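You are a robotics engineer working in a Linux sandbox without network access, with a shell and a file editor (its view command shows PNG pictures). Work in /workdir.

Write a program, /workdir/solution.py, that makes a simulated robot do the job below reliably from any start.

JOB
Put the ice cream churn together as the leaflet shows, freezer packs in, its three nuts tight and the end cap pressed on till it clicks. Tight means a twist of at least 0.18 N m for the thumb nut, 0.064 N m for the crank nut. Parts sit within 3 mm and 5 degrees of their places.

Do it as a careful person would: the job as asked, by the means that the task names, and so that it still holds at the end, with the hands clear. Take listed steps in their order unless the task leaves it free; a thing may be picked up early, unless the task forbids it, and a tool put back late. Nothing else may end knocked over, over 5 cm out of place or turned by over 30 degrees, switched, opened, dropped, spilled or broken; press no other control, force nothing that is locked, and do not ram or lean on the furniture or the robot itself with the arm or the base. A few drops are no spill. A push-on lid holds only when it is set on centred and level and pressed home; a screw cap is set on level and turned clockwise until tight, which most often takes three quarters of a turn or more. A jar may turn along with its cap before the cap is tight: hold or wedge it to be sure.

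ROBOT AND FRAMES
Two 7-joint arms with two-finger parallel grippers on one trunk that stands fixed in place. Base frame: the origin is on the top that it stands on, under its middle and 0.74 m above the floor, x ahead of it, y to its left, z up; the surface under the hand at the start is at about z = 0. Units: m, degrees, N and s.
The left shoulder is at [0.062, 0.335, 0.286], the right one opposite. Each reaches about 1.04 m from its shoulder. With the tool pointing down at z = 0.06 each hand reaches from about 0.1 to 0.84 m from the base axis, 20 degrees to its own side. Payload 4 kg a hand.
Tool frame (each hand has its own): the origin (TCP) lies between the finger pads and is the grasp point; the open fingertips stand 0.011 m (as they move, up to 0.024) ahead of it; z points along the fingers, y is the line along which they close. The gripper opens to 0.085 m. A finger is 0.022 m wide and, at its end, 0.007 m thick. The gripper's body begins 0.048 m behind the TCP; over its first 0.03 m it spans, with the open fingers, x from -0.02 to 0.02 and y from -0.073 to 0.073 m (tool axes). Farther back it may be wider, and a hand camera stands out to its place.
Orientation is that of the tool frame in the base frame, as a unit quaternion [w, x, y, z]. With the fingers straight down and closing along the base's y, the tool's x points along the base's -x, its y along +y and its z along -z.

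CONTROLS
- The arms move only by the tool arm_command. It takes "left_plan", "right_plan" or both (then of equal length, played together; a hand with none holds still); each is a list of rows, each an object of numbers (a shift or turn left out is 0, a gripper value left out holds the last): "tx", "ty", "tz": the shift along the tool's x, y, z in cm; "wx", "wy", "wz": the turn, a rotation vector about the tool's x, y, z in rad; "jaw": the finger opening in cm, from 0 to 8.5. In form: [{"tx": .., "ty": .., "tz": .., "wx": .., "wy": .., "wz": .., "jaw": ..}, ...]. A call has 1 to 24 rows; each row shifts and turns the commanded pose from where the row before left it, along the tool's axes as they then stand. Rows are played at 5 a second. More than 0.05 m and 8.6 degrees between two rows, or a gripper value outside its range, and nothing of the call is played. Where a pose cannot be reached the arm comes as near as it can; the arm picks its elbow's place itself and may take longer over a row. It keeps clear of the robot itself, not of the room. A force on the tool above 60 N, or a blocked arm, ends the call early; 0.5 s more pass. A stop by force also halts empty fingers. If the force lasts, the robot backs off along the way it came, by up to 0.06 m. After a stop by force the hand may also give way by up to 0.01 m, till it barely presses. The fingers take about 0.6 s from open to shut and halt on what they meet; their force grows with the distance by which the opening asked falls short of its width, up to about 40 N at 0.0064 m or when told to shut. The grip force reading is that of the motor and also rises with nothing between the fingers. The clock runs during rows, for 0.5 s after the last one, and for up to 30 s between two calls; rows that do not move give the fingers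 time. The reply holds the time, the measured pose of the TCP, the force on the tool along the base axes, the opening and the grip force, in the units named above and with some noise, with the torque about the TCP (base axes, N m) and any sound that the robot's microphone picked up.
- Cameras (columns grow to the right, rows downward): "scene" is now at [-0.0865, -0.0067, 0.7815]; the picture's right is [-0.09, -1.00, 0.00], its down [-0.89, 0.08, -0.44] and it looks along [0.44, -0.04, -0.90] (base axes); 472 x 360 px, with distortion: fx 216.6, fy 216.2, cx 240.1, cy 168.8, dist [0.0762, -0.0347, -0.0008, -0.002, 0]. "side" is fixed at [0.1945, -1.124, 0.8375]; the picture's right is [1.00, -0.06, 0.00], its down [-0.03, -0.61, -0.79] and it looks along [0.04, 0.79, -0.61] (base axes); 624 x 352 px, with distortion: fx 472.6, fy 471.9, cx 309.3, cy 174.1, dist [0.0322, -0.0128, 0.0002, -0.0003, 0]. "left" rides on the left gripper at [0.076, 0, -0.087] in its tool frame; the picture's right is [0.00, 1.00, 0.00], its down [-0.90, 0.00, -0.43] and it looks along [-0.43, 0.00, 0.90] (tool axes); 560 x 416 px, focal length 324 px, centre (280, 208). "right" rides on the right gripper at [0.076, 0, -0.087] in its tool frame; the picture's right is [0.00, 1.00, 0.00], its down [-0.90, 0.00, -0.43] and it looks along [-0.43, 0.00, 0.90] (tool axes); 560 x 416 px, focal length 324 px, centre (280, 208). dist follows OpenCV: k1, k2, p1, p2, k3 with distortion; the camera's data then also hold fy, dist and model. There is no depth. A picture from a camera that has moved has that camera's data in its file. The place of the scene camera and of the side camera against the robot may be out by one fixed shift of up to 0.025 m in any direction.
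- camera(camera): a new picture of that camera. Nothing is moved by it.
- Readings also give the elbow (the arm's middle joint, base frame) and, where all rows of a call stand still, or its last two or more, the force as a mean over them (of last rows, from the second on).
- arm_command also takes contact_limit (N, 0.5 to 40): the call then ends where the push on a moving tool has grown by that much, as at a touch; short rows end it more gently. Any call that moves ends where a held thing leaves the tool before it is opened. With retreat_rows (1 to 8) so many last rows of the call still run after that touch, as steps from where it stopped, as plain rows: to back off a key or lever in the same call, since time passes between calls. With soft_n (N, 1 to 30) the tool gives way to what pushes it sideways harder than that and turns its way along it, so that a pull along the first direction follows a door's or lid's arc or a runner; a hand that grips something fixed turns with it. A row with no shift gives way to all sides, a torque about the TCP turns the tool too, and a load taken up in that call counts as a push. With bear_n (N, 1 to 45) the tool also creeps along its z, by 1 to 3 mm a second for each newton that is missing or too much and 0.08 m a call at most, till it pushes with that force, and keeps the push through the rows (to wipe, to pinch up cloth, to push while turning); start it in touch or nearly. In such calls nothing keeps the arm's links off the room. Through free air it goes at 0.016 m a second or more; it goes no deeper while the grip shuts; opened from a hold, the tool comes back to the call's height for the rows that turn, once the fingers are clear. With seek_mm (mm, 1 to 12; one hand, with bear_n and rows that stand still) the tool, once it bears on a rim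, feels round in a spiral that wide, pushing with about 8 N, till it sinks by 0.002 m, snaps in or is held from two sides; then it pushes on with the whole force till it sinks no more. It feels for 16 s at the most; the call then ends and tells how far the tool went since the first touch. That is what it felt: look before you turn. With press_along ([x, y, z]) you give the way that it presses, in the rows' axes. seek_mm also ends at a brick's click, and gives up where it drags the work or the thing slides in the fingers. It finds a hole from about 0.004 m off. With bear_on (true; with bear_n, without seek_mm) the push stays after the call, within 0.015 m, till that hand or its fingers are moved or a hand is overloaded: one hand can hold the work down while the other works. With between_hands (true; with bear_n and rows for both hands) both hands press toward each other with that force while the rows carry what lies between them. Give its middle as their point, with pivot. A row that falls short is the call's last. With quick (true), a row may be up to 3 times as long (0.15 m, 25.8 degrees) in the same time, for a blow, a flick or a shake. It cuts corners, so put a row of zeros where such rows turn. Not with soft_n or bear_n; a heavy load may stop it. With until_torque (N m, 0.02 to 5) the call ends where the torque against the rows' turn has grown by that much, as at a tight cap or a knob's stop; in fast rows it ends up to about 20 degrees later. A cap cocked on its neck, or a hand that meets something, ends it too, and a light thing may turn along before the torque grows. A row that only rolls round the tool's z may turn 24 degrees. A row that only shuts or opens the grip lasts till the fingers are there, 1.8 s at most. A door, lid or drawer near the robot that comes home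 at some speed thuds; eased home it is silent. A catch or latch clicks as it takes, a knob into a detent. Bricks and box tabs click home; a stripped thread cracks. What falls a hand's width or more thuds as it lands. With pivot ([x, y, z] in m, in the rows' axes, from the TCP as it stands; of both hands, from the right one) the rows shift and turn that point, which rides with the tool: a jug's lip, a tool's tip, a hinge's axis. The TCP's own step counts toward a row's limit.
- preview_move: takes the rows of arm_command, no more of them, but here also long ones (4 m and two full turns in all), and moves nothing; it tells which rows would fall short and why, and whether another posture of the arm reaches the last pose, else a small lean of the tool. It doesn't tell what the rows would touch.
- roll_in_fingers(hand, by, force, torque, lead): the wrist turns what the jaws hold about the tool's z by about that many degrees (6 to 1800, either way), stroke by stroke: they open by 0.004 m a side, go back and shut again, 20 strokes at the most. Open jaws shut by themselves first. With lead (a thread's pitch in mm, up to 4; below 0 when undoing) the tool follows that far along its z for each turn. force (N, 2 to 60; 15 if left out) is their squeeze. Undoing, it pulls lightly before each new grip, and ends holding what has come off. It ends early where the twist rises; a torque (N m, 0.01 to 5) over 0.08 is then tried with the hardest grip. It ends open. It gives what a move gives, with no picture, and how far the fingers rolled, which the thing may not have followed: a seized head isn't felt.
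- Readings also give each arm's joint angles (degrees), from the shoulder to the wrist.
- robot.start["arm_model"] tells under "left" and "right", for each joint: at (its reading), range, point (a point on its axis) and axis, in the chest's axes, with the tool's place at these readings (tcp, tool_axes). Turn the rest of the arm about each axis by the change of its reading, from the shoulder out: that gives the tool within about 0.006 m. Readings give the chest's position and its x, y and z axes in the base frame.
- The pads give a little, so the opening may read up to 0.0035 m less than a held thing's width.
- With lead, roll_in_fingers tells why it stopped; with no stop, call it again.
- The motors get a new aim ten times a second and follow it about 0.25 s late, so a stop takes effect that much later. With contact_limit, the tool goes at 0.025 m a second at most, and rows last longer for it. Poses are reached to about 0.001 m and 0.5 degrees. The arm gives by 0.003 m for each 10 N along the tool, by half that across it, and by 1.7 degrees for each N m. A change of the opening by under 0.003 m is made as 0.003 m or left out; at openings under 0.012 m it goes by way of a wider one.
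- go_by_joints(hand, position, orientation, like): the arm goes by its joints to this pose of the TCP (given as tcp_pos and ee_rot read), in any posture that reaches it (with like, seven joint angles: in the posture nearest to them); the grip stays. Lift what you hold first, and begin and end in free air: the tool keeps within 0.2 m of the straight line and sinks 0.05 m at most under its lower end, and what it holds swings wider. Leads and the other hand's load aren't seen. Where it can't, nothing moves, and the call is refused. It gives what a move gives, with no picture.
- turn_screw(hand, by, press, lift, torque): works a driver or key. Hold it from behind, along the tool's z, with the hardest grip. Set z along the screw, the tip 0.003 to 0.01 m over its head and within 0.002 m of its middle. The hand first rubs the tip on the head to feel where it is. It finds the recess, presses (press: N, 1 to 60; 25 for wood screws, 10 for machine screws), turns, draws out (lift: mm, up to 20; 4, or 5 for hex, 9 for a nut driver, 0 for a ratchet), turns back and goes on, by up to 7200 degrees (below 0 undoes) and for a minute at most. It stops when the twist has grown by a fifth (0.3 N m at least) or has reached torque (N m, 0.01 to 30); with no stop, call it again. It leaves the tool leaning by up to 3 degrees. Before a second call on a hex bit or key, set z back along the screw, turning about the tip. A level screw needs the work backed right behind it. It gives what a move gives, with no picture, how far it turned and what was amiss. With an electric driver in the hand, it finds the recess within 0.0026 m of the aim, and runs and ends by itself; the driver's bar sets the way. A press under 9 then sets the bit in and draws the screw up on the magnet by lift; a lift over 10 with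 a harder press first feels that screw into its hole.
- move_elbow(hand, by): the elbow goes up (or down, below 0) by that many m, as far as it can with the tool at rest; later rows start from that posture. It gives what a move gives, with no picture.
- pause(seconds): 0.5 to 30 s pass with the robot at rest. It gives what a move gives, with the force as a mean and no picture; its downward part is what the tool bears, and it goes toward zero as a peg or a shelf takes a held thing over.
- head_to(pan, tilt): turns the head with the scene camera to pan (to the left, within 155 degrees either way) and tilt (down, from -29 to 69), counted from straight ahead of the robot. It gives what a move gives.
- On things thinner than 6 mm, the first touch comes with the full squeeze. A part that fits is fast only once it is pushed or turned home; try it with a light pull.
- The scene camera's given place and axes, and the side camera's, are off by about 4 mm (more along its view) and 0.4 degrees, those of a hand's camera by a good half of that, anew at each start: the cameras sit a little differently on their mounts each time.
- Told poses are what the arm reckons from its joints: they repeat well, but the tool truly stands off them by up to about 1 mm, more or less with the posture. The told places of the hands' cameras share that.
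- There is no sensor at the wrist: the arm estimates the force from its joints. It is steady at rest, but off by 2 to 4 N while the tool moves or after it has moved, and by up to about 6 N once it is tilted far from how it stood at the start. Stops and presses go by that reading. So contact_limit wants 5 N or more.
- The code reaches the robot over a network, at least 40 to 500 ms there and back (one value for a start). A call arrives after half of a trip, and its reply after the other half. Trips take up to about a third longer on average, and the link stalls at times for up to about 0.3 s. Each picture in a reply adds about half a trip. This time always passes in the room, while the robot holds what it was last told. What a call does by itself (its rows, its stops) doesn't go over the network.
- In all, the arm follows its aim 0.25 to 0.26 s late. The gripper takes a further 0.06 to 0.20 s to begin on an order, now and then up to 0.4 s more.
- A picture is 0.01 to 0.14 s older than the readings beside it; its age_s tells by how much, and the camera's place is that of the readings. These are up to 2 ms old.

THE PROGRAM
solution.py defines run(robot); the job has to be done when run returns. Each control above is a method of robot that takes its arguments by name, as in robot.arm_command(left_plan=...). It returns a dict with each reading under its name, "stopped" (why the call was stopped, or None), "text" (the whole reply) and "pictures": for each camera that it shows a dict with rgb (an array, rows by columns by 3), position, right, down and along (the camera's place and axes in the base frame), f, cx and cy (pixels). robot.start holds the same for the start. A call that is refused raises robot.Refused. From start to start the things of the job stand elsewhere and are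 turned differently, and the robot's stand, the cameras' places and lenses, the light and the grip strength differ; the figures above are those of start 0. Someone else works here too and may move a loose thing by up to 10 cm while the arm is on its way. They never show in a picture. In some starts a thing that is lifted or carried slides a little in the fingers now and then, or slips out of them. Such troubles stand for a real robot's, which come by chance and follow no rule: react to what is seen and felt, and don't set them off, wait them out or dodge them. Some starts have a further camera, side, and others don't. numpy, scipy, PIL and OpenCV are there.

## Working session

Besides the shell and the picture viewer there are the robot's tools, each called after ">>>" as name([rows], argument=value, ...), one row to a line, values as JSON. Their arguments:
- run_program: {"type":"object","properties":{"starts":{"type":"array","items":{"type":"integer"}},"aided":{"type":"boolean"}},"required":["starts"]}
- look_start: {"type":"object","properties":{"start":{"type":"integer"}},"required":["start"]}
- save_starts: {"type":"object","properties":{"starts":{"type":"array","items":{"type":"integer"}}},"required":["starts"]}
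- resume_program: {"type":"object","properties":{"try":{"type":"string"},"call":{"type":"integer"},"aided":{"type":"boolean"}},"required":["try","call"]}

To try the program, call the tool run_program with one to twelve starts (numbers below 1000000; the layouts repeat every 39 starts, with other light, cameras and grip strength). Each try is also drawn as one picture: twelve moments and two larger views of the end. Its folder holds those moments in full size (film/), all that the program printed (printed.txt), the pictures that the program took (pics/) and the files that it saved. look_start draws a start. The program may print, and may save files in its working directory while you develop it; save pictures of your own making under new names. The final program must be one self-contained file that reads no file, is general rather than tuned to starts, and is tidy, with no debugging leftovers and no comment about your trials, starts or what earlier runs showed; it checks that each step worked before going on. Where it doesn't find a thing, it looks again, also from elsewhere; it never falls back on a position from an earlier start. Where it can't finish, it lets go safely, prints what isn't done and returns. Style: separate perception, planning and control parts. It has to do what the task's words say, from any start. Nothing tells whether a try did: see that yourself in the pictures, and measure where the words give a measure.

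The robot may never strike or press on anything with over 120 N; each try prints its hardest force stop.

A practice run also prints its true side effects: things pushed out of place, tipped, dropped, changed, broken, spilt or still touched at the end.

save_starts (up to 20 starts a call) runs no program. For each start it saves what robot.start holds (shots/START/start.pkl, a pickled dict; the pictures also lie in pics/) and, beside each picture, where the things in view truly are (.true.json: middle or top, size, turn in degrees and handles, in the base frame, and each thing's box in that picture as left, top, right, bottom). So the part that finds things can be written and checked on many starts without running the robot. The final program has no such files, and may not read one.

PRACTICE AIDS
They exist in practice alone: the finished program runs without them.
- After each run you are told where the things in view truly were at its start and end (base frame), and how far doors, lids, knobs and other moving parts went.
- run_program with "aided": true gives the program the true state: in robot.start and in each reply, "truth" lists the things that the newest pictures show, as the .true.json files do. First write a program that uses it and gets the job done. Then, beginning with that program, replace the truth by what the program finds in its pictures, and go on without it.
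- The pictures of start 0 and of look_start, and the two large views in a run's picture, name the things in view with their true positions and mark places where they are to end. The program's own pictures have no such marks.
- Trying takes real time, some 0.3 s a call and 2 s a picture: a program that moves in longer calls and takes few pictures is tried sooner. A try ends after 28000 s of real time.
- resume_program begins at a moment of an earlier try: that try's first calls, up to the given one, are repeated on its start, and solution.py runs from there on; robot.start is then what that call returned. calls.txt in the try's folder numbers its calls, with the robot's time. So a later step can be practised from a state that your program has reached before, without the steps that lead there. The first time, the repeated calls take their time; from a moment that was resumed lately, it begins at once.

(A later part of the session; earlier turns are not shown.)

```bash
cd /workdir/dev; export OMP_NUM_THREADS=1 OPENBLAS_NUM_THREADS=1; cat mock.py; cat t7.py; cat mk2.sh; cat trace.py; ls ../tmp/mock
```

```text
# kinematic mock with perfect perception: mock.py [-v] [-pSLIP] [-sSEED] [-kNAME] starts
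from lib import *
import types,traceback,os
K={k.name:k for k in SEARCH_ORDER}; SC=pickle.load(open('/workdir/tmp/scenes.pkl','rb'))
OPT={a[1]:a[2:] for a in sys.argv[1:] if a[0]=='-'}; V='v' in OPT; PS=float(OPT.get('p',0)); SEED=int(OPT.get('s',0))
W=None
def say(*a):
    W.log.append(' '.join(map(str,a)))
    if V: print('   ',*a)
def f3(p): return str(np.round(np.array(p)*1000).astype(int))
class World:
    class Refused(Exception): pass
    def __init__(s,n):
        s.n=n; s.start=SC[n]['start']; s.read={k:v for k,v in s.start.items() if k not in('pictures','arm_model')}; s.read['stopped']=None; s.read['text']=''
        s.things=[Thing(K[k],p.copy()) for k,p,_ in SC[n]['things']]; s.held={}; s.rng=np.random.default_rng(n+1000*SEED); s.log=[]; s.slip=None; s.hits={}; s.calls=0; s.free=None; s.drops=[]; s.dropped=None
    def arm(s,side): return s.job.arms[side=='right']
    def pose(s,side):
        w,x,y,z=s.read[side+'_ee_rot']; return make_pose(Rotation.from_quat([x,y,z,w]).as_matrix(),s.read[side+'_tcp_pos'])
    def put(s,side,tool,q):
        x,y,z,w=Rotation.from_matrix(tool[:3,:3]).as_quat(); s.read=dict(s.read); s.read.update({side+'_ee_rot':[w,x,y,z],side+'_tcp_pos':tool[:3,3].copy(),side+'_joint angles':q})
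        if side in s.held: t,ih=s.held[side]; t.pose=tool@ih
    def audit(s,side,tools,what):
        held=s.held.get(side,(None,))[0]; op=s.read[side+'_width']
        for t in s.things:
            if t is held or t is s.free: continue
            near=[T for T in tools if np.linalg.norm(T[:3,3]-t.middle)<0.3+t.kind.shape.radius]
            if not near: continue
            pts=apply(t.pose,t.kind.shape.coarse); pts=pts[pts[:,2]>0.009]
            d=min(hand_solid(round(op/MM)).distance(T,pts) for T in near)
            if held and what=='swing': d=min(d,min(part_solid(held.kind).distance(T@s.held[side][1],pts) for T in near))
            if d<-0.0025: say('HIT',what,side,t.kind.name,round(d*1000)); s.hits[t.kind.name]=d
    def drop(s,side):
        t,_=s.held.pop(side); sc=s.job.scene; rests=list(t.kind.rests)
        if t.kind is PACK: rests=rests[:3]
        if t.kind in(PADDLE,LID): rests=rests[:1]
        for k in range(300):
            rest=rests[s.rng.integers(len(rests))]; c=t.middle*[1,1,0]+np.r_[s.rng.normal(0,0.03+k/3000,2),0]
            pose=shift(*c)@turn('z',s.rng.uniform(0,360))@shift(*-apply(rest,t.kind.shape.middle))@rest
            pose=sc.settle(t.kind.shape,set_on(t.kind.shape,pose,0.008)); 
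            pts=np.concatenate([apply(o.pose,o.kind.shape.coarse) for o in s.things if o is not t]+MAST+[a.hulls()[0] for a in s.job.arms]+[scattered(c) for c in sc.clutter]); pts=pts[pts[:,2]>0.009]
            inside=any(part_solid(o.kind).distance(o.pose,apply(pose,t.kind.shape.coarse))<0 for o in s.things if o is not t and o.kind not in BOARDS) or any(Solid([c]).distance(np.eye(4),apply(pose,t.kind.shape.coarse))<0 for c in sc.clutter+MAST[:1]+[a.hulls()[0] for a in s.job.arms])
            if not inside and sc.on_table(c,0.03) and part_solid(t.kind).distance(pose,pts)>0.001 and hand_solid(round(s.read[side+'_width']/MM)).distance(s.pose(side),apply(pose,t.kind.shape.coarse))>0: break
        t.pose=pose; s.slip=None; s.dropped=t; s.read[side+'_width']=0.0; say('DROP',t.kind.name,f3(t.middle),round(tilt_of(pose))); s.drops.append(round(tilt_of(pose)))
        return dict(s.read,stopped='the held thing left the tool')
    def jaw(s,side,w):
        s.read=dict(s.read); T=s.pose(side); op=s.read[side+'_width']
        if w>op: s.held.pop(side,None)
        elif side not in s.held:
            for t in s.things:
                if not t.kind.loose or gap(t.pose,T)>0.3 or (t.kind is CRANK and t in s.built): continue
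                p=apply(inverse(T)@t.pose,t.kind.shape.fine); tip=fingertip(op)
                p=p[(abs(p[:,0])<0.011)&(abs(p[:,1])<op/2)&(p[:,2]<tip)&(p[:,2]>tip-0.038)]
                if len(p) and 2*abs(p[:,1]).max()>w:
                    if s.pick is None or gap(s.pick.part,t.pose)>0.002: say('HIT jaw closes on',t.kind.name); s.hits['jaw']=1
                    else:
                        w=(s.pick.hold.width-0.4)*MM
                        if s.pick.hold is not None and t not in s.built: s.held[side]=(t,inverse(T)@t.pose); s.slip=side if s.rng.random()<PS*(len(s.drops)<1) else None
                        break
        else: w=op
        s.read[side+'_width']=w
    def arm_command(s,left_plan=None,right_plan=None,**o):
        side='left' if left_plan else 'right'; kin=s.arm(side).kinematics; s.calls+=1; tools=[]; stopped=None
        for row in left_plan or right_plan:
            if 'jaw' in row: s.jaw(side,row['jaw']/100)
            step=np.array([row.get(k,0) for k in('tx','ty','tz','wx','wy','wz')])/[100,100,100,1,1,1]
            if not step.any(): tools.append(s.pose(side)); continue
            T=s.pose(side)@nudge(step); q=kin.solve(T,np.array(s.read[side+'_joint angles']))
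            if q is None: q=kin.solve(T)
            if q is None: say('ROW OUT OF RANGE',f3(T[:3,3])); q=s.read[side+'_joint angles']; s.hits['range']=1
            s.put(side,T,q); tools.append(T)
            if s.slip==side and side in s.held and T[2,3]>0.07 and s.rng.random()<0.5: return s.drop(side)
        if not s.inserting: s.audit(side,tools[::2]+tools[-1:],'row')
        return dict(s.read)
    def go_by_joints(s,hand,like,**o):
        kin=s.arm(hand).kinematics; s.calls+=1
        s.audit(hand,[kin.forward(q)[2] for q in joint_path(np.array(s.read[hand+'_joint angles']),np.array(like))[::2]],'swing')
        if s.slip==hand and hand in s.held: return s.drop(hand)
        s.put(hand,kin.forward(np.array(like))[2],np.array(like)); return dict(s.read)
def wrapm(cls,name):
    def deco(f):
        old=getattr(cls,name); setattr(cls,name,lambda self,*a,**k:f(old,self,*a,**k))
    return deco
def sees(v,p):
    l=apply(inverse(v.camera),p); return l[2]>0.05 and abs(l[0]/l[2])<0.8 and abs(l[1]/l[2])<0.6
def unknown(scene,kind): return [t for t in W.things if t.kind is kind and all(gap(t.pose,o.pose)>0.002 for o in scene.all_of(kind))]
Worker.look=lambda self,arm:types.SimpleNamespace(tool=arm.pose,camera=arm.pose@arm.camera.mount,opening=arm.opening)
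Worker.check_load=lambda self,arm,view:None
def find(self,kind,views,near=None,reach=0.13):
    c=[t for t in unknown(self,kind) if any(sees(v,t.middle) for v in views) and (near is None or np.linalg.norm((t.middle-near)[:2])<reach)]
    return Thing(kind,c[0].pose.copy(),0.8) if c else None
Scene.find=find
def update(self,thing,views,reach=0.13):
    if not sees(views[0],thing.middle): say('NOT IN VIEW',thing.kind.name); W.hits['view']=1
    t=min((t for t in W.things if t.kind is thing.kind),key=lambda t:gap(t.pose,thing.pose))
    if gap(t.pose,thing.pose)>reach: return False
    thing.pose=t.pose.copy(); return True
Scene.update=update
Job.refit=lambda self,arm,view,thing,spread,pose=None:types.SimpleNamespace(pose=thing.pose if pose is None else pose,support=0.8,count=100)
def lower(self,arm,seat):
    W.inserting=True; W.slip=None; arm.glide(self.over_seat(arm,seat,0)); W.inserting=False; return True
Job.lower=lower
def screw(self,arm,seat,nut): arm.set_jaw(0.034)
Job.screw=screw
def press(self,force,**o): self.heard_click=True
Arm.press=press
@wrapm(Worker,'close_on')
def _(old,self,pick):
    W.pick=pick; W.free=min(W.things,key=lambda t:gap(t.pose,pick.part))
    try: old(self,pick)
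    finally: W.pick=W.free=None
@wrapm(Worker,'let_go')
def _(old,self,arm,pose):
    t=W.held[arm.side][0]; old(self,arm,pose); t.pose=pose.copy()
@wrapm(Planner,'transfer')
def _(old,self,things,seat):
    t0=time.process_time(); t=old(self,things,seat); dt=time.process_time()-t0; W.slow=max(W.slow,dt)
    say('plan',*([t.pick.arm.side,f3(t.thing.middle),'tilt',round(tilt_of(t.thing.pose)),'pitch',t.pick.pitch,'hold',t.thing.kind.holds.index(t.pick.hold),f'cost {t.cost:.1f}','final' if t.goals.final else f'to {f3(t.goal[:3,3])} tilt {tilt_of(t.goal):.0f}'] if t else ['NONE']),f'{dt:.1f}s'); return t
@wrapm(Worker,'put_down')
def _(old,self,arm,goal): W.relays+=1; old(self,arm,goal)
_i=Exception.__init__
def _t(self,*a): _i(self,*a); say('TROUBLE',*a)
Trouble.__init__=_t
def make(n):
    global W
    W=World(n); W.pick=None; W.inserting=False; W.built=[]; W.slow=0; W.relays=0; job=W.job=Job(W)
    job.scene.things+=[Thing(t.kind,t.pose.copy(),0.8) for t in W.things]; job.scene.clutter,job.scene.table=SC[n]['clutter'],SC[n]['table']; job.churn=job.scene.all_of(TUB)
    for a in job.arms: W.put(a.side,a.parking,a.parking_joints); a.camera.tint=0
    for a in job.arms: a.readings=dict(W.read)
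    return job
def force(job,seat):
    seat=replace(seat,parent=job.built(seat.carrier)); W.held.clear()
    loose=[t for t in W.things if t.kind is seat.kind and t not in W.built]; t=W.dropped if W.dropped in loose else max(loose,key=lambda t:tilt_of(t.pose))
    t.pose=seat.place(np.eye(4)); th=Thing(t.kind,t.pose.copy()); job.churn.append(th)
    job.scene.things[:]=job.churn+[Thing(o.kind,o.pose.copy()) for o in W.things if all(gap(o.pose,c.pose)>1e-6 or o.kind is not c.kind for c in job.churn)]
    for a in job.arms: a.load=a.lost=None; W.put(a.side,a.parking,a.parking_joints)
    for a in job.arms: a.readings=dict(W.read)
def trial(n):
    job=make(n); t0=time.process_time(); bad=0
    for i,seat in enumerate(SEATS):
        W.log=[]; W.hits={}; W.drops=[]; W.dropped=None; W.slow=0; W.relays=0; fail=None; c0=W.calls
        if V: print('==',seat.kind.name)
        if 'k' in OPT and seat.kind.name.replace(' ','') not in OPT['k'].split(','): force(job,seat)
        else:
            try: job.persist(partial(job.install_next,len(job.churn)+1),int(OPT.get('t',4)))
            except (Trouble,Failure) as e: fail=str(e)
            except Exception: fail=traceback.format_exc()
            tr=[l for l in W.log if l.startswith('TROUBLE') and 'slipped' not in l]
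            if fail or W.hits or W.slow>15 or W.relays>2 or tr:
                print(n,seat.kind.name,'FAIL '+fail if fail else 'ok',[l for l in W.log if l.startswith('DROP')],list(dict.fromkeys(l for l in W.log if l.startswith(('HIT','ROW','NOT'))))[:3],list(dict.fromkeys(l[8:] for l in tr if l[8:]!=fail))[:2],f'relays {W.relays} slow {W.slow:.0f}',flush=True)
                pickle.dump(dict(n=n,step=i,things=[(t.kind.name,t.pose) for t in job.scene.things],churn=[job.scene.things.index(t) for t in job.churn],read=W.read,log=W.log,load=[a.load and (a.load.thing.kind.name,a.load.thing.kind.holds.index(a.load.hold),a.load.in_hand) for a in job.arms]),open(f'/workdir/tmp/mock/{SEED}_{n}_{i}.pkl','wb'))
            if fail: force(job,seat); bad+=1
        W.built=[t for t in W.things if any(t.kind is c.kind and gap(t.pose,c.pose)<0.012 for c in job.churn)]
        for t in W.built: t.pose=min(job.churn,key=lambda c:gap(t.pose,c.pose)+(c.kind is not t.kind)).pose.copy()
    try: job.withdraw()
    except Trouble as e: print(n,'withdraw',e)
    return bad,time.process_time()-t0
def case(name):
    d=pickle.load(open(f'/workdir/tmp/mock/{name}.pkl','rb')); job=make(d['n'])
    job.scene.things[:]=[Thing(K[k],p) for k,p in d['things']]; job.churn=[job.scene.things[i] for i in d['churn']]; W.things=[Thing(t.kind,t.pose.copy()) for t in job.scene.things]; W.read=d['read']
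    W.built=[W.things[i] for i in d['churn']]
    for a,l in zip(job.arms,d['load']):
        a.readings=dict(W.read)
        if l: a.load=Load(Thing(K[l[0]],a.pose@l[2]),K[l[0]].holds[l[1]],l[2]); t=Thing(K[l[0]],a.part); W.things.append(t); W.held[a.side]=(t,l[2])
    job.log=d['log']; job.step=d['step']; return job
if __name__=='__main__':
    os.makedirs('/workdir/tmp/mock',exist_ok=True); R=[trial(n) for n in [int(a) for a in sys.argv[1:] if a[0]!='-']]
    print('fails',sum(r[0] for r in R),'of',len(R),'runs; cpu',[round(r[1]) for r in R])
# retry stored failures: t7.py pattern..
import sys; pats=sys.argv[1:]; sys.argv=sys.argv[:1]
from mock import *
import mock
for f in sorted(set(f for p in pats for f in glob.glob(f'/workdir/tmp/mock/{p}.pkl'))):
    nm=f.split('/')[-1][:-4]; job=case(nm); W=mock.W; seat=SEATS[job.step]
    if len(job.churn)>job.step+1: continue
    t=max(job.loose(seat.kind),key=lambda t:tilt_of(t.pose),default=None)
    if t is None: print(nm,'none'); continue
    if (seat.kind in(PADDLE,LID)) and tilt_of(t.pose)>100: continue
    d=f'{nm} {seat.kind.name} {f3(t.middle)} {tilt_of(t.pose):.0f}'; t0=time.time()
    try: job.persist(partial(job.install_next,len(job.churn)+1),3); r='ok'
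    except (Trouble,Failure) as e: r='FAIL '+str(e)[-25:]
    if r!='ok' or W.hits or W.slow>15 or W.relays>2: print(d,r,W.hits or '',f'relays {W.relays} slow {W.slow:.0f} {time.time()-t0:.0f}s',flush=True)
#!/bin/bash
# mock on all layouts in two processes
cd /workdir/dev; export OMP_NUM_THREADS=1 OPENBLAS_NUM_THREADS=1
python mock.py "$@" $(seq 0 2 38) > ../tmp/ma.txt 2>&1 &
python mock.py "$@" $(seq 1 2 35) > ../tmp/mb.txt 2>&1; wait
sort -n -s -k1,1 ../tmp/ma.txt ../tmp/mb.txt | cut -c1-260


# ---- development tracing
import pickle, os, time, traceback, resource, re
np.set_printoptions(precision=2, suppress=True, linewidth=200)
LOG = open('log.txt', 'w'); CALLS = [0]; NV = [0]; T0 = time.time(); SIM = [0]; START = [None]; EVENTS = []
def fmt(a):
    if isinstance(a, (float, np.floating)): return f'{a:.3g}'
    if isinstance(a, np.ndarray): return '[' + ' '.join(f'{x:.1f}' for x in a.ravel()) + ']'
    if isinstance(a, (tuple, list)): return '(' + ' '.join(map(fmt, a)) + ')'
    return str(a)
def note(*a): print(*map(fmt, a), file=LOG, flush=True)
def delta(a, b):
    """b against a: mm in the base frame and degrees"""
    return fmt((b[:3, 3] - a[:3, 3]) / MM) + fmt(np.degrees(Rotation.from_matrix(b[:3, :3] @ a[:3, :3].T).as_rotvec()))
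class Traced:
    def __init__(s, r): s._r = r; s.start = r.start; s.Refused = r.Refused
    def __getattr__(s, n):
        f = getattr(s._r, n)
        def g(**k):
            CALLS[0] += 1
            try: r = f(**k)
            except s.Refused as e: note('  REFUSED', n, e); raise
            SIM[0] = r.get('time', SIM[0])
            extra = [l for l in r.get('text', '').split('\n') if l and not l.startswith(('stops so far', 'hardest press', 'left_', 'right_', 'time', 'chest', 'head', 'left joints', 'right joints'))]
            side = k.get('hand') or ('left' if 'left_plan' in k else 'right')
            if n != 'camera' and (r.get('stopped') or extra) and not (n[0] == 'r' and len(extra) == 2 and k['by'] == 540):
                txt = '|'.join(extra); st = r.get('stopped')
                if st and st in txt: st = ''
                note('  #', CALLS[0], n[:4], side[0], {a: b for a, b in k.items() if 'plan' not in a and a not in ('position', 'orientation', 'like', 'press_along', 'hand')}, 'F', np.array(r[side + '_wrist_force']), st or '', txt[:500])
            return r
        return g
def wrapm(cls, name):
    def deco(f):
        old = getattr(cls, name); setattr(cls, name, lambda self, *a, **k: f(old, self, *a, **k))
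    return deco
@wrapm(Worker, 'look')
def _(old, self, arm):
    v = old(self, arm); NV[0] += 1
    pickle.dump(dict(v.__dict__, side=arm.side, things=[(t.kind.name, t.pose) for t in self.scene.things], call=CALLS[0],
                     load=arm.load and (arm.load.thing.kind.name, arm.load.in_hand, arm.load.hold.point)), open(f'v{NV[0]:03d}.pkl', 'wb'))
    return v
@wrapm(Scene, 'stock')
def _(old, self, views):
    old(self, views); note('stock', *[f'{t.kind.name}:{t.score:.2f}' + (f'/{tilt_of(t.pose):.0f}deg' if tilt_of(t.pose) > 2 else '') for t in self.things])
@wrapm(Scene, 'update')
def _(old, self, thing, views, *a):
    before = thing.pose; r = old(self, thing, views, *a); note('  update', f'v{NV[0]}', thing.kind.name, r, delta(before, thing.pose), 'tilt', tilt_of(thing.pose), 'score', thing.score); return r
@wrapm(Planner, 'transfer')
def _(old, self, things, seat):
    t0 = time.process_time(); t = old(self, things, seat)
    note('  plan', *([t.pick.arm.side, t.thing.middle / MM, 'pitch', t.pick.pitch, 'hold', t.thing.kind.holds.index(t.pick.hold), 'cost', t.cost, 'final' if t.goals.final else f'to {fmt(t.goal[:3, 3] / MM)} tilt {tilt_of(t.goal):.0f}'] if t else ['NONE']), f'{time.process_time() - t0:.1f}s'); return t
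@wrapm(Worker, 'grip')
def _(old, self, thing, pick):
    old(self, thing, pick); note('  grip', CALLS[0], 'w', pick.arm.opening / MM, delta(pick.tool, pick.arm.pose))
@wrapm(Worker, 'check_load')
def _(old, self, arm, view):
    before = arm.load.in_hand; f = old(self, arm, view); m = shift(*np.array(arm.load.hold.point) * MM)
    note('  inhand', f'v{NV[0]}', delta(before @ m, arm.load.in_hand @ m), 'sup', f.support, f.count); return f
@wrapm(Job, 'refit')
def _(old, self, arm, view, thing, spread, pose=None):
    f = old(self, arm, view, thing, spread, pose)
    if pose is None: note('    refit', f'v{NV[0]}', thing.kind.name, delta(thing.pose, f.pose), 'sup', f.support, f.count)
    return f
@wrapm(Job, 'measure')
def _(old, self, arm, seat, thing, lift):
    f = old(self, arm, seat, thing, lift); note('  measure', f'v{NV[0]}', thing.kind.name, delta(seat.place(thing.pose), f.pose), 'sup', f.support, f.count); return f
@wrapm(Job, 'lower')
def _(old, self, arm, seat):
    r = old(self, arm, seat); note('  lower', bool(r), 'short', self.shortfall(arm, seat) / MM, delta(seat.nearest(arm.part), arm.part)); return r
@wrapm(Arm, 'roll')
def _(old, self, *a):
    before = self.pose; r = old(self, *a); note('  roll', r, 'fingers rolled' in self.readings, delta(before, self.pose), 'z', self.pose[2, 3] / MM, 't', SIM[0]); return r
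@wrapm(Arm, 'swing_to')
def _(old, self, joints):
    try: old(self, joints)
    except Trouble: note('  swing', self.side, self.joints, joints); raise
@wrapm(Arm, 'press')
def _(old, self, force, **k):
    before = self.pose; r = old(self, force, **k); note("  press", force, self.heard_click, delta(before, self.pose), np.array(self.readings[self.side + "_wrist_force"])); return r
@wrapm(Worker, 'close_on')
def _(old, self, pick):
    try: old(self, pick)
    finally: note('  close', pick.arm.side, 'w', pick.arm.opening / MM)
@wrapm(Worker, 'search')
def _(old, self, kind, *a, **k):
    old(self, kind, *a, **k); t = self.scene.things[-1]; note('  found', f'v{NV[0]}', t.kind.name, t.middle / MM, 'tilt', tilt_of(t.pose), t.score)
_init = Exception.__init__
def _trouble(self, *a):
    _init(self, *a); note('  TROUBLE', CALLS[0], f'v{NV[0]}', *a); EVENTS.append(str(a[0]))
Trouble.__init__ = Failure.__init__ = _trouble
@wrapm(Job, 'prepared')
def _(old, job, seat):
    note('== step', len(job.churn), seat.kind.name, 'call', CALLS[0], f't {SIM[0]:.0f} real {time.time() - T0:.0f} rss', resource.getrusage(0).ru_maxrss // 1024)
    st = dict(things=[(t.kind.name, t.pose, t.score) for t in job.scene.things], churn=[job.scene.things.index(t) for t in job.churn], clutter=job.scene.clutter, table=job.scene.table,
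              arms=[dict(kin=a.kinematics.__dict__, cam=a.camera.__dict__, readings={k: v for k, v in a.readings.items() if k not in ('pictures',)}) for a in job.arms], call=CALLS[0], start=START[0])
    name = f'state{len(job.churn):02d}'
    while os.path.exists(name + '.pkl'): name += 'r'
    pickle.dump(st, open(name + '.pkl', 'wb'))
    return old(job, seat)
_job_init = Job.__init__
def _make(job, robot):
    if not (robot.start.get('time', 0) > 0 or 'arm_model' not in robot.start):
        START[0] = dict(robot.start, pictures={k: v for k, v in robot.start['pictures'].items() if k in ('left', 'right')}); return _job_init(job, robot)
    st = pickle.load(open(open('/workdir/tmp/resume.txt').read().strip(), 'rb')); K = {k.name: k for k in SEARCH_ORDER}
    robot.start = START[0] = st['start']; _job_init(job, robot)
    job.scene.things += [Thing(K[n], p, s) for n, p, s in st['things']]; job.churn = [job.scene.things[i] for i in st['churn']]
    job.scene.clutter, job.scene.table = st['clutter'], st['table']
    for a, d in zip(job.arms, st['arms']): a.camera.__dict__.update(d['cam']); a.readings = d['readings']
    CALLS[0] = st['call']
Job.__init__ = _make
_run = run
def run(robot):
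    try: _run(Traced(robot))
    except Exception as e:
        note(traceback.format_exc()); print('CRASH', repr(e))
    note('== end', CALLS[0], f't {SIM[0]:.0f} real {time.time() - T0:.0f} rss', resource.getrusage(0).ru_maxrss // 1024); print(len(EVENTS), 'troubles')
@wrapm(Job, 'assemble')
def _(old, self):
    try: old(self)
    except (Trouble, Failure): raise
    except Exception: note(traceback.format_exc()); raise
1_0_12.pkl
1_0_3.pkl
1_0_4.pkl
1_0_8.pkl
1_0_9.pkl
1_10_10.pkl
1_10_12.pkl
1_10_3.pkl
1_10_4.pkl
1_11_17.pkl
1_11_3.pkl
1_11_4.pkl
1_11_5.pkl
1_12_16.pkl
1_12_4.pkl
1_12_5.pkl
1_13_1.pkl
1_13_12.pkl
1_13_13.pkl
1_13_16.pkl
1_13_4.pkl
1_13_9.pkl
1_14_16.pkl
1_14_3.pkl
1_14_4.pkl
1_14_5.pkl
1_15_12.pkl
1_15_17.pkl
1_15_4.pkl
1_15_5.pkl
1_16_4.pkl
1_16_5.pkl
1_17_13.pkl
1_17_16.pkl
1_17_4.pkl
1_17_5.pkl
1_17_8.pkl
1_18_12.pkl
1_18_4.pkl
1_18_5.pkl
1_19_17.pkl
1_19_4.pkl
1_19_5.pkl
1_1_10.pkl
1_1_17.pkl
1_1_4.pkl
1_1_8.pkl
1_20_13.pkl
1_20_2.pkl
1_20_4.pkl
1_20_5.pkl
1_21_13.pkl
1_21_3.pkl
1_21_4.pkl
1_21_9.pkl
1_22_11.pkl
1_22_12.pkl
1_22_17.pkl
1_22_4.pkl
1_22_5.pkl
1_23_4.pkl
1_23_7.pkl
1_23_8.pkl
1_24_4.pkl
1_24_9.pkl
1_25_10.pkl
1_25_3.pkl
1_25_4.pkl
1_26_13.pkl
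1_26_16.pkl
1_26_4.pkl
1_26_5.pkl
1_27_3.pkl
1_27_4.pkl
1_27_5.pkl
1_28_12.pkl
1_28_4.pkl
1_29_10.pkl
1_29_12.pkl
1_29_15.pkl
1_29_16.pkl
1_29_3.pkl
1_29_4.pkl
1_29_5.pkl
1_2_12.pkl
1_2_4.pkl
1_30_14.pkl
1_30_16.pkl
1_30_3.pkl
1_30_4.pkl
1_30_5.pkl
1_30_8.pkl
1_30_9.pkl
1_31_11.pkl
1_31_13.pkl
1_31_17.pkl
1_31_4.pkl
1_31_9.pkl
1_32_12.pkl
1_32_13.pkl
1_32_4.pkl
1_32_5.pkl
1_33_10.pkl
1_33_12.pkl
1_33_3.pkl
1_33_4.pkl
1_33_5.pkl
1_34_10.pkl
1_34_16.pkl
1_34_4.pkl
1_34_5.pkl
1_35_12.pkl
1_35_13.pkl
1_35_16.pkl
1_35_4.pkl
1_35_5.pkl
1_35_9.pkl
1_36_12.pkl
1_36_4.pkl
1_38_12.pkl
1_38_17.pkl
1_38_2.pkl
1_38_3.pkl
1_38_4.pkl
1_38_9.pkl
1_3_12.pkl
1_3_4.pkl
1_3_5.pkl
1_4_11.pkl
1_4_13.pkl
1_4_16.pkl
1_4_17.pkl
1_4_4.pkl
1_4_8.pkl
1_4_9.pkl
1_5_1.pkl
1_5_16.pkl
1_5_17.pkl
1_5_4.pkl
1_5_9.pkl
1_6_4.pkl
1_7_10.pkl
1_8_10.pkl
1_8_12.pkl
1_8_13.pkl
1_8_5.pkl
1_9_11.pkl
1_9_4.pkl
```

```bash
cd /workdir; cat src/45_scene.py src/40_find.py
```

```text
class Scene:
    """What is known to be on the table."""

    MIDDLE, HALF = np.array([0.32, 0.0, 0.0]), np.array([0.42, 0.9])
    SURE, LIKELY = 0.5, 0.42

    def __init__(self):
        self.things, self.clutter, self.ghosts = [], [], []
        self.grid = Grid(self.MIDDLE, self.HALF, 3 * MM)
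        self.table = np.ones(self.grid.size, np.uint8)

    def all_of(self, *kinds):
        return [thing for thing in self.things if thing.kind in kinds]

    @property
    def wall(self):
        """How far ahead the wall is, before which the leaflet stands."""
        return min((leaflet.middle[0] + 0.09 for leaflet in self.all_of(LEAFLET)), default=0.7)

    def floor(self, points):
        """Height of the table or of a board under points."""
        heights = np.zeros(points.shape[:-1])
        for board in self.all_of(*BOARDS):
            local = apply(inverse(board.pose), points)[..., :2]
            heights[(abs(local) < board.kind.shape.high[:2]).all(-1)] = BOARD * MM
        return heights

    def is_level(self, point, radius):
        """Whether no edge of a board runs within radius of a point."""
        ring = np.array([heading_vector(angle) for angle in range(0, 360, 30)])
        return np.ptp(self.floor(point + radius * ring)) == 0

    def on_table(self, point, radius):
        """Whether the table goes on for radius all round a point."""
        ring = point + radius * np.array([heading_vector(angle) for angle in range(0, 360, 45)])
        cells = ((ring - self.grid.corner)[:, 1::-1] / self.grid.cell).astype(int)
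        inside = (cells >= 0).all() and (cells < self.grid.size).all()
        return inside and self.table[tuple(cells.T)].all()

    def evidence(self, colour, views):
        """Evidence of a colour beside the known things; a board hides only other boards."""
        hulls = [hull for thing in self.things
                 for hull in hulls_of(*thing.body)[thing.kind in BOARDS and colour != "plywood":]]
        return Evidence(colour, views, hulls + self.clutter, self.grid, self.table)

    def outline_table(self, views):
        """Find how far the table goes and where cloth lies on it."""
        wood = (self.evidence("wood", views).share(self.grid) > 0.6).astype(np.uint8)
        wood = cv2.morphologyEx(wood, cv2.MORPH_OPEN, np.ones((9, 9), np.uint8))
        hull = fill_hulls(self.grid.size, [np.argwhere(wood)[:, ::-1]])
        self.table = cv2.erode(hull, np.ones((5, 5), np.uint8))
        cloth = (self.evidence("teal", views).share(self.grid) > 0.45).astype(np.uint8)
        cloth = cv2.dilate(cv2.erode(cloth, np.ones((9, 9), np.uint8)), np.ones((13, 13), np.uint8))
        for outline in cv2.findContours(cloth, cv2.RETR_EXTERNAL, cv2.CHAIN_APPROX_SIMPLE)[0]:
            foot = np.array([self.grid.point(row, column) for column, row in outline[:, 0]])
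            self.clutter.append(np.r_[foot, 0.8 * foot + 0.2 * foot.mean(0) + 0.04 * UP])

    def spots(self, kind, evidence, near, reach):
        """Likely places of a kind: where its colour shows from all sides at its height."""
        patch, cell = kind.patch, self.grid.cell
        size = np.clip(np.sort(np.ptp(patch.hulls[0], axis=0))[1], 0.015, 0.2) / cell
        allowed = self.table
        if near is not None:
            centre = ((near - self.grid.corner)[:2] / cell).astype(int).tolist()
            allowed = allowed & cv2.circle(0 * allowed, centre, int(reach / cell), 1, -1)
        found = []
        for height in {round(apply(set_on(kind.shape, rest, 0.004), patch.middle)[2] / 0.015)
                       for rest in kind.rests}:
            grid = Grid(self.MIDDLE + 0.015 * height * UP, self.HALF, cell)
            share = evidence.share(grid) ** 2
            blobs = cv2.GaussianBlur(share, (0, 0), size / 4)
            blobs = (blobs - 0.7 * kind.loose * cv2.blur(share, (int(3 * size),) * 2)) * allowed
            for _ in range(5):
                row, column = np.unravel_index(blobs.argmax(), blobs.shape)
                found.append((blobs[row, column], grid.point(row, column)))
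                cv2.circle(blobs, (int(column), int(row)), int(size + patch.radius / cell / 2), 0, -1)
        found.sort(key=lambda spot: -spot[0])
        spots = []
        for value, point in found:
            if value > max(0.2 * found[0][0], 0.02) and all(
                    np.linalg.norm(point - other) > 0.02 for other in spots):
                spots.append(point)
        return spots[:6]

    def settle(self, shape, pose):
        """The pose in which a shape comes to rest if it only tips and sinks."""
        centre = apply(pose, shape.centre)
        points = apply(pose, np.r_[shape.corners, shape.surface]) - centre
        points = points[points[:, 2] < points[:, 2].min() + 0.022]
        points = points[::len(points) // 900 + 1]
        axes = np.array([heading_vector(angle) for angle in range(0, 360, 15)] + [np.zeros(3)])
        tip, step = np.eye(3), np.radians(2)
        for _ in range(40):
            tips = Rotation.from_rotvec(axes * step).as_matrix() @ tip
            moved = points @ tips.transpose(0, 2, 1)
            heights = (self.floor(centre + moved) - moved[..., 2]).max(1)
            if heights.min() < heights[-1] - 1e-6:
                tip = tips[heights.argmin()]
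            elif (step := step / 2) < 0.002:
                break
        pose = make_pose(tip, np.r_[centre[:2], heights.min()]) @ shift(*-centre) @ pose
        return levelled(pose) if tilt_of(pose) < 2 else pose

    def resting(self, kind, pose):
        """Distinct poses near a given one in which a thing can rest."""
        if not kind.loose or kind is TUB:
            return [set_on(kind.shape, levelled(pose), 0)]
        poses = [set_on(kind.shape, levelled(pose), perch * MM) for perch in kind.perches
                 if tilt_of(pose) < 20]
        level = self.is_level(apply(pose, kind.shape.middle), kind.shape.radius + 0.004)
        for x, y in [(0, 0)] + [(3, 3), (-3, 3), (3, -3), (-3, -3)] * (not level):
            rest = self.settle(kind.shape, shift(x * MM, y * MM) @ pose)
            rest = shift(-x * MM, -y * MM) @ rest
            if all(abs(rest - other)[2] @ [10, 10, 0, 400] > 1 for other in poses):
                poses.append(rest)
        return poses

    def judge(self, kind, pose, evidence, views, spread):
        """Fit a thing to the views and give it a score for its colour and its edges."""
        blockers = [thing.body for thing in self.things
                    if thing.kind.loose and gap(thing.pose, pose) < 0.25]
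        fit = fit_shape(kind.shape, pose, views, spread, blockers)
        mirrors = kind is SHAFT and tilt_of(pose) < 20
        match = 0.7 if mirrors else max(evidence.match(kind.patch, fit.pose, views), 0)
        return Thing(kind, fit.pose, np.sqrt(match * fit.support) - 0.02 * tilt_of(fit.pose) / 90)

    def refine(self, kind, pose, evidence, views):
        """The thing that fits the views best near a pose; resting poses are preferred."""
        slack = np.clip(kind.shape.radius / 15, 3 * MM, 8 * MM)
        lean = np.clip(0.3 / kind.shape.radius, 2, 10)
        spin = min(lean, 8) if kind.turns or tilt_of(pose) > 10 else 0.01
        free = self.judge(kind, pose, evidence, views, freedom(slack, slack, lean, spin))
        options = [free] * (kind.loose and kind is not TUB and len(views) > 1)
        starts = [free.pose, pose] if tilt_of(pose) < 1 and tilt_of(free.pose) > 5 else [free.pose]
        for rest in [rest for start in starts for rest in self.resting(kind, start)]:
            loose = 0.01 if tilt_of(rest) < 1 else 1
            spread = freedom(slack, loose * 0.7 * MM, loose * 2, spin)
            options.append(self.judge(kind, rest, evidence, views, spread))
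            options[-1].score += 0.03
        return max(options, key=lambda option: option.score)

    def guesses(self, kind, evidence, near, reach):
        """Rough poses for a kind, each with the views that show it best."""
        guesses, spots = [], self.spots(kind, evidence, near, reach)
        if kind is TUB:
            poses = [shift(*(a + b)[:2] / 2) @ turn("z", bearing(a - b))
                     for a, b in itertools.combinations(spots, 2)
                     if abs(np.linalg.norm(a - b) - gap(*STUDS) * MM) < 0.03]
            return [(pose, evidence.best_views(apply(pose, kind.shape.coarse), 3)) for pose in poses]
        for spot in spots:
            level = self.floor(spot) * kind.loose
            poses = guess_poses(kind, evidence, spot, level)
            if poses and not kind.loose:
                poses = guess_poses(kind, evidence, apply(poses[0], kind.patch.middle), level)
            kept = []
            for pose in poses:
                alike = sum(np.allclose(pose[2, :3], other[2, :3]) for other in kept)
                if alike < 2 and not (kind is SHAFT and tilt_of(pose) < 20):
                    kept.append(pose)
            for pose in kept[:7]:
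                if views := evidence.best_views(apply(pose, kind.patch.surface[::20]), 3):
                    match = evidence.match(kind.patch, pose, views) - 0.04 * tilt_of(pose) / 90
                    guesses.append((match, pose, views))
        guesses.sort(key=lambda guess: -guess[0])
        return [guess[1:] for guess in guesses[:6] if guess[0] > max(0.6 * guesses[0][0], 0.15)]

    def find(self, kind, views, near=None, reach=0.13):
        """The best sighting of a thing of a kind that is not among the known ones, or None."""
        evidence = self.evidence(kind.colour, views)
        guesses = self.guesses(kind, evidence, near, reach)
        for board in self.all_of(PACK_BOARD) * (kind is SHAFT):
            pose = raised(board.pose @ metres(STAND), kind.perches[0] * MM)
            guesses.append((pose, evidence.best_views(apply(pose, kind.shape.surface[::20]), 3)))
        sightings = [self.refine(kind, pose, evidence, seen) for pose, seen in guesses if seen]
        for thing, ghost in itertools.product(sightings, self.ghosts):
            thing.score -= 0.1 * (ghost.kind is kind and gap(ghost.pose, thing.pose) < 0.015)
        return max(sightings, key=lambda thing: thing.score, default=None)

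    def stock(self, views):
        """Add all that the views show and that is not known yet; doubtful things go last."""
        for least in (0.55, self.LIKELY):
            for kind in SEARCH_ORDER:
                for _ in range(kind.count - len(self.all_of(kind))):
                    thing = self.find(kind, views)
                    small = kind.shape.radius < 0.05
                    if not thing or thing.score < (least if small else self.LIKELY):
                        break
                    self.things.append(thing)
        for board, bridge in itertools.product(self.all_of(BRIDGE_BOARD), self.all_of(BRIDGE)):
            if apply(inverse(board.pose), bridge.middle)[1] < 0:
                board.pose = board.pose @ turn("z", 180)

    def update(self, thing, views, reach=0.13):
        """Look for a known thing at its pose, then round it; returns whether it was seen."""
        self.things.remove(thing)
        evidence = self.evidence(thing.kind.colour, views)
        seen = self.refine(thing.kind, thing.pose, evidence, views)
        if seen.score < 0.62 or gap(seen.pose, thing.pose) > 4 * MM:
            other = self.find(thing.kind, views, thing.middle, reach)
            seen = other if other and other.score > seen.score else seen
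        self.things.append(thing)
        expected = np.linalg.norm(seen.middle - thing.middle) < 4 * MM
        if seen.score < (self.LIKELY if expected else self.SURE):
            return False
        thing.pose, thing.score = seen.pose, seen.score
        return True


def fit_in_hand(kind, hold, pose, view, blockers):
    """Fit a gripped part, which can have slid and swung between the pads."""
    axes, pivot = view.tool[:3, :3], apply(pose, np.array(hold.point) * MM)
    free_spin = kind.turns and (len(hold.azimuths) > 4 or kind is BRIDGE)

    def fit(swung, wider):
        start = shift(*pivot) @ nudge(np.r_[0, 0, 0, np.radians(swung) * axes[:, 1]])
        start = start @ shift(*-pivot) @ pose
        lever = apply(start, kind.shape.middle) - pivot
        spins = np.c_[axes[:, :2], start[:3, 2]] * np.radians([0.5, 3, 2 if free_spin else 0.2])
        spread = np.block([[axes * [2 * MM, 0.3 * MM, 2 * MM], np.cross(spins.T, lever).T],
                           [np.zeros((3, 3)), spins]])
        return fit_shape(kind.shape, start, [view], wider * spread, blockers)

    best = fit(0, 1)
    for swung in (0, 12, -12, 24, -24, 36, -36, 48, -48):
        if not swung or best.support < 0.58:
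            other = fit(swung, 2 if swung else 3)
            best = other if other.support > best.support + 0.06 else best
    return best


# ======================================================================================
# Perception: finding things by colour, outline and edges
# ======================================================================================

def ramp(values, start, end):
    return np.clip((values - start) / (end - start), 0, 1)


def neutral(a, b):
    return ramp(a + b, -0.14, -0.28) * ramp(a + b, -0.8, -0.65)


COLOURS = {
    "wood": lambda a, b, light, dip: ramp(np.hypot(a + 0.03, b), 0.2, 0.13),
    "print": lambda a, b, light, dip: ramp(np.hypot(a + 0.03, b), 0.13, 0.2),
    "plywood": lambda a, b, light, dip: ramp(a - b, -0.035, -0.07) * ramp(np.hypot(a, b), 0.2, 0.14),
    "grey": lambda a, b, light, dip: neutral(a, b),
    "pale": lambda a, b, light, dip: neutral(a, b) * ramp(light, -0.7, -0.3),
    "black": lambda a, b, light, dip: neutral(a - 0.08, b) * ramp(light, -0.2, -0.5)
    * ramp(dip, 0.15, 0.4),
    "brown": lambda a, b, light, dip: ramp(1.5 * a - 0.5 * b, 0.05, 0.11) * ramp(a - b, 0.3, 0.2)
    * ramp(dip, 0.0, 0.15),
    "red": lambda a, b, light, dip: ramp(a - b, 0.2, 0.4),
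    "yellow": lambda a, b, light, dip: ramp(b - a, 0.22, 0.42) * ramp(a, -0.3, -0.2),
    "green": lambda a, b, light, dip: ramp(a, -0.25, -0.45) * ramp(b - 0.25 * a, -0.04, 0.06),
    "blue": lambda a, b, light, dip: ramp(a + b, -0.5, -0.75) * ramp(b - 0.25 * a, -0.16, -0.24),
    "teal": lambda a, b, light, dip: ramp(a, -0.35, -0.5) * ramp(abs(b - 0.25 * a + 0.11), 0.11, 0.07),
}


def tones(rgb):
    """Red against green, green against blue and brightness, all as logarithms."""
    logs = np.log(cv2.GaussianBlur(rgb.astype(np.float32), (0, 0), 0.6) + 4)
    return cv2.transform(logs, np.float32([[1, -1, 0], [0, 1, -1], [1 / 3, 1 / 3, 1 / 3]]))


def table_tint(views):
    """The commonest warm tint in pictures of the table, which sets a camera's white balance."""
    tints = np.concatenate([tones(view.rgb)[::4, ::4, :2].reshape(-1, 2) for view in views])
    counts, a, b = np.histogram2d(*tints.T, bins=50, range=[(0.1, 0.45), (0.1, 0.45)])
    row, column = np.unravel_index(cv2.GaussianBlur(counts, (0, 0), 2).argmax(), counts.shape)
    return np.median(tints[np.linalg.norm(tints - [a[row], b[column]], axis=1) < 0.04], axis=0)


@lru_cache(maxsize=60)
def colour_map(view, colour):
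    """How much each pixel of a view has a colour, from 0 to 1, measured against the table."""
    a, b, light = cv2.split(tones(view.rgb) - np.float32([*view.tint, 0]))
    wood = np.hypot(a + 0.04, b) < 0.1
    light -= np.median(light[wood] if wood.mean() > 0.02 else light)
    width = int(0.035 * view.focal / max(view.eye[2] - 0.02, 0.1)) | 1
    dip = cv2.morphologyEx(light, cv2.MORPH_BLACKHAT, np.ones((width, width), np.uint8))
    return COLOURS[colour](a, b, light, dip).astype(np.float32)


def fill_hulls(size, outlines):
    mask = np.zeros(size, np.uint8)
    for outline in outlines:
        corners = (np.clip(outline, -2000, 2000) * 16).astype(np.int32)
        cv2.fillConvexPoly(mask, cv2.convexHull(corners), 1, shift=4)
    return mask


def silhouette(view, hulls, grow=0):
    """Mask of convex point sets in a view."""
    ahead = [hull for hull in hulls if view.local(hull)[:, 2].max() > 0.02]
    mask = fill_hulls(view.rgb.shape[:2], [view.project(hull) for hull in ahead])
    return cv2.dilate(mask, np.ones((2 * grow + 1, 2 * grow + 1), np.uint8))


def hulls_of(shape, pose):
    return [apply(pose, hull) for hull in shape.hulls]


class Grid:
    """Square cells in a level plane about a middle point; columns run along x and rows along y."""

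    def __init__(self, middle, half, cell):
        counts = np.ceil(np.broadcast_to(half, 2) / cell).astype(int)
        self.cell, self.size = cell, tuple(2 * counts[::-1] + 1)
        self.corner = np.array(middle, float) - np.r_[counts * cell, 0]

    def point(self, row, column):
        return self.corner + np.array([column, row, 0]) * self.cell

    def peak(self, values):
        return self.point(*np.unravel_index(values.argmax(), values.shape))

    def _mapping(self, view):
        rays = view.camera[:3, :3].T @ np.c_[np.eye(3)[:, :2] * self.cell, self.corner - view.eye]
        return np.r_[rays[:2] * view.focal + np.outer(view.centre, rays[2]), rays[2:]]

    def sample(self, view, image):
        """An image of a view, laid onto the plane."""
        return cv2.warpPerspective(image, self._mapping(view), self.size[::-1],
                                   flags=cv2.INTER_LINEAR | cv2.WARP_INVERSE_MAP)

    def show(self, view, values):
        """Values of the cells as they appear in a view."""
        return cv2.warpPerspective(values, self._mapping(view), view.rgb.shape[1::-1])

    def shadow(self, hulls, eye):
        """The cells that convex point sets cover as seen from the eye."""
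        rays = [hull - eye for hull in hulls]
        cast = [eye + ray * (self.corner[2] - eye[2]) / np.minimum(ray[:, 2:], -0.02)
                for ray in rays]
        return fill_hulls(self.size, [(hull - self.corner)[:, :2] / self.cell for hull in cast])


class Evidence:
    """Where a colour shows in some views, within the table and beside known bodies."""

    def __init__(self, colour, views, hulls, grid, table):
        self.views = list(views)
        self.open = {view: (grid.show(view, table) > silhouette(view, hulls + view.robot, 2))
                     .astype(np.float32) for view in views}
        self.colour = {view: colour_map(view, colour) * self.open[view] for view in views}

    def share(self, grid):
        """For each cell, the share of the views that show the colour there."""
        seen = sum(grid.sample(view, self.open[view]) for view in self.views)
        return sum(grid.sample(view, self.colour[view]) for view in self.views) / (seen + 0.3)

    def best_views(self, points, count):
        """The nearest views among those that show most of the points."""
        def merit(view):
            pixels = view.project(points)
            column, row = pixels[view.frames(pixels)].astype(int).T
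            distance = np.linalg.norm(points.mean(0) - view.eye)
            return self.open[view][row, column].sum() / len(points) / distance
        merits = {view: merit(view) for view in self.views}
        ranked = sorted(self.views, key=merits.get, reverse=True)
        return [view for view in ranked[:count] if merits[view] > 0.15 * merits[ranked[0]]]

    def match(self, patch, pose, views):
        """How well a patch is filled with the colour, less how much of it spills round the patch."""
        totals = np.zeros((2, 2))
        for view in views:
            inside = silhouette(view, hulls_of(patch, pose))
            near, far = (cv2.dilate(inside, np.ones((n, n), np.uint8)) for n in (3, 9))
            for total, mask in zip(totals, (inside > 0, far > near)):
                seen = max(self.open[view][mask].sum(), 0.5 * mask.sum())
                total += self.colour[view][mask].sum(), seen
        filled, spilt = totals[:, 0] / (totals[:, 1] + 15)
        return filled - spilt


@dataclass(eq=False)
class Thing:
    kind: Kind
    pose: np.ndarray
    score: float = 0.0

    @property
    def body(self):
        return self.kind.shape, self.pose

    @property
    def middle(self):
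        return apply(self.pose, self.kind.shape.middle)


@lru_cache(maxsize=None)
def attitudes(kind):
    """The rotations in which a kind is looked for."""
    step = 15 if kind.shape.radius < 0.08 else 6
    found = []
    for rest in kind.rests:
        period = 360 if abs(rest[2, 2]) < 0.999 else 360 // kind.turns if kind.turns else 1
        found += [turn("z", yaw) @ rest for yaw in range(0, period, step if kind.turns else 20)]
    return found


def lowest(shape, pose):
    return apply(pose, shape.corners)[:, 2].min()


def set_on(shape, pose, level):
    return raised(pose, level - lowest(shape, pose))


def guess_poses(kind, evidence, spot, level):
    """Poses near a spot, best first, in which the kind's outline covers the most of its colour."""
    patch = kind.patch
    slack = 0.01 + 0.8 * np.linalg.norm((patch.high - patch.low)[:2]) / 2
    cell = np.clip(patch.radius / 25, 0.8 * MM, 4 * MM)
    views = evidence.best_views(spot + 0.5 * np.r_[np.eye(3), -np.eye(3)] * slack, 3)
    if not views:
        return []
    stamp = Grid(spot, 1.2 * patch.radius, cell)
    window = Grid(spot, 1.2 * patch.radius + slack, cell)
    fields = [window.sample(view, evidence.colour[view] - 0.4 * evidence.open[view])
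              for view in views]
    guesses = []
    for attitude in attitudes(kind):
        pose = shift(*(spot - apply(attitude, patch.middle))) @ attitude
        pose = set_on(kind.shape, pose, level)
        hulls = hulls_of(patch, pose)
        votes = sum(cv2.matchTemplate(values, stamp.shadow(hulls, view.eye).astype(np.float32),
                                      cv2.TM_CCORR) for view, values in zip(views, fields))
        offset = window.peak(votes) - stamp.corner
        guesses.append((votes.max(), shift(*offset) @ pose))
    return [pose for _, pose in sorted(guesses, key=lambda guess: -guess[0])]
```

```bash
cd /workdir/dev; export OMP_NUM_THREADS=1 OPENBLAS_NUM_THREADS=1; cat lib.py | head -30; (timeout 2400 python t7.py '1_*[02468]_*' > ../tmp/ma.txt 2>&1 & timeout 2400 python t7.py '1_*[13579]_*' > ../tmp/mb.txt 2>&1; wait); cat ../tmp/ma.txt ../tmp/mb.txt | grep -v '^ ' | cut -c1-200 | tail -70
```

```text
import glob,pickle,sys,time,json
import numpy as np, cv2
def loadsrc(g,upto='99'):
    for f in sorted(glob.glob('/workdir/src/*.py')):
        if f.split('/')[-1][:2]<=upto: exec(compile(open(f).read(),f,'exec'),g)
loadsrc(globals())
from PIL import Image
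np.set_printoptions(precision=4,suppress=True,linewidth=170)
TOLD={'left':make_pose((turn('z',90)@turn('x',-25.46))[:3,:3],[0.0748,0.0012,-0.0870]),'right':make_pose((turn('z',90)@turn('x',-25.48))[:3,:3],[0.0767,0.00095,-0.0861])}
def rawview(d,h,width=0.0853,mount=None):
    R=np.array([d['right'],d['down'],d['along']]).T; u,s,vt=np.linalg.svd(R)
    cam=make_pose(u@vt,d['position']); tool=cam@inverse(TOLD[h])
    v=View(np.ascontiguousarray(d['rgb']),cam if mount is None else tool@mount,d['f'],(d['cx']-0.5,d['cy']-0.5),tool,width); v.hand=h
    return v
def loadview(f,h=None,width=None,mounts=None):
    d=pickle.load(open(f,'rb')); h=h or d['hand']
    if width is None: width=d['width'] if 'width' in d else d['state'].get(h+'_width',0.0853)
    return rawview(d,h,width,mounts and mounts[h])
def overlay(view,items,scale=4,pad=12,box=None,grip=True,size=None):
    pts=[]
    for it in items:
        sh,pose=it[:2]
        c=Contours(sh,pose,view,(gripper_bodies(view) if grip else [])+[i[:2] for i in items if i is not it],2,3000); pts.append(c.pixels)
    allp=np.concatenate(pts)
    if box is None:
        if len(allp)==0: allp=np.array([[0,0],[559,415.]])
        box=np.r_[np.maximum(allp.min(0)-pad,0),np.minimum(allp.max(0)+pad,[560,416])].astype(int)
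    im=view.rgb[box[1]:box[3],box[0]:box[2]]
    if size: scale=size/max(im.shape[:2])
    im=cv2.resize(im,None,fx=scale,fy=scale,interpolation=cv2.INTER_CUBIC)
1_10_10 bridge [ 369 -309   12] 0 FAIL  be gripped where it lies  relays 0 slow 0 1s
1_12_16 crank nut [ 372 -292    9] 180 ok {'range': 1} relays 2 slow 3 10s
1_24_9 freezer pack [205 375  27] 90 FAIL  be gripped where it lies  relays 0 slow 2 6s
1_30_9 freezer pack [367 197  34] 90 FAIL  be gripped where it lies  relays 0 slow 2 6s
1_34_10 bridge [ 387 -258   12] 0 FAIL  be gripped where it lies  relays 0 slow 0 1s
1_4_17 end cap [ 151 -202    7] 180 FAIL  be gripped where it lies  relays 0 slow 5 17s
1_4_9 freezer pack [211  51  13] 88 FAIL  be gripped where it lies  relays 0 slow 10 29s
1_8_10 bridge [ 276 -154   10] 8 FAIL  be gripped where it lies  relays 0 slow 3 8s
1_13_1 shaft [422 108  13] 94 FAIL  be gripped where it lies  relays 0 slow 3 9s
1_19_17 end cap [ 368 -106   15] 180 FAIL d cap is hard to make out  relays 0 slow 10 151s
1_1_10 bridge [360 -82  12] 0 FAIL  be gripped where it lies  relays 0 slow 1 2s
1_25_10 bridge [ 362 -321   12] 0 FAIL  be gripped where it lies  relays 0 slow 1 2s
1_29_10 bridge [ 322 -199   12] 0 FAIL  be gripped where it lies  relays 0 slow 1 3s
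1_33_10 bridge [359  13  12] 0 FAIL  be gripped where it lies  relays 0 slow 1 3s
1_33_12 thumb nut [ 18 427  13] 90 FAIL  be gripped where it lies  relays 0 slow 0 1s
1_5_1 shaft [441 303  12] 89 FAIL  be gripped where it lies  relays 0 slow 1 2s
1_5_9 freezer pack [140 284  10] 90 FAIL  be gripped where it lies  relays 0 slow 1 2s
1_7_10 bridge [355 -98  12] 0 FAIL  be gripped where it lies  relays 0 slow 1 2s
```

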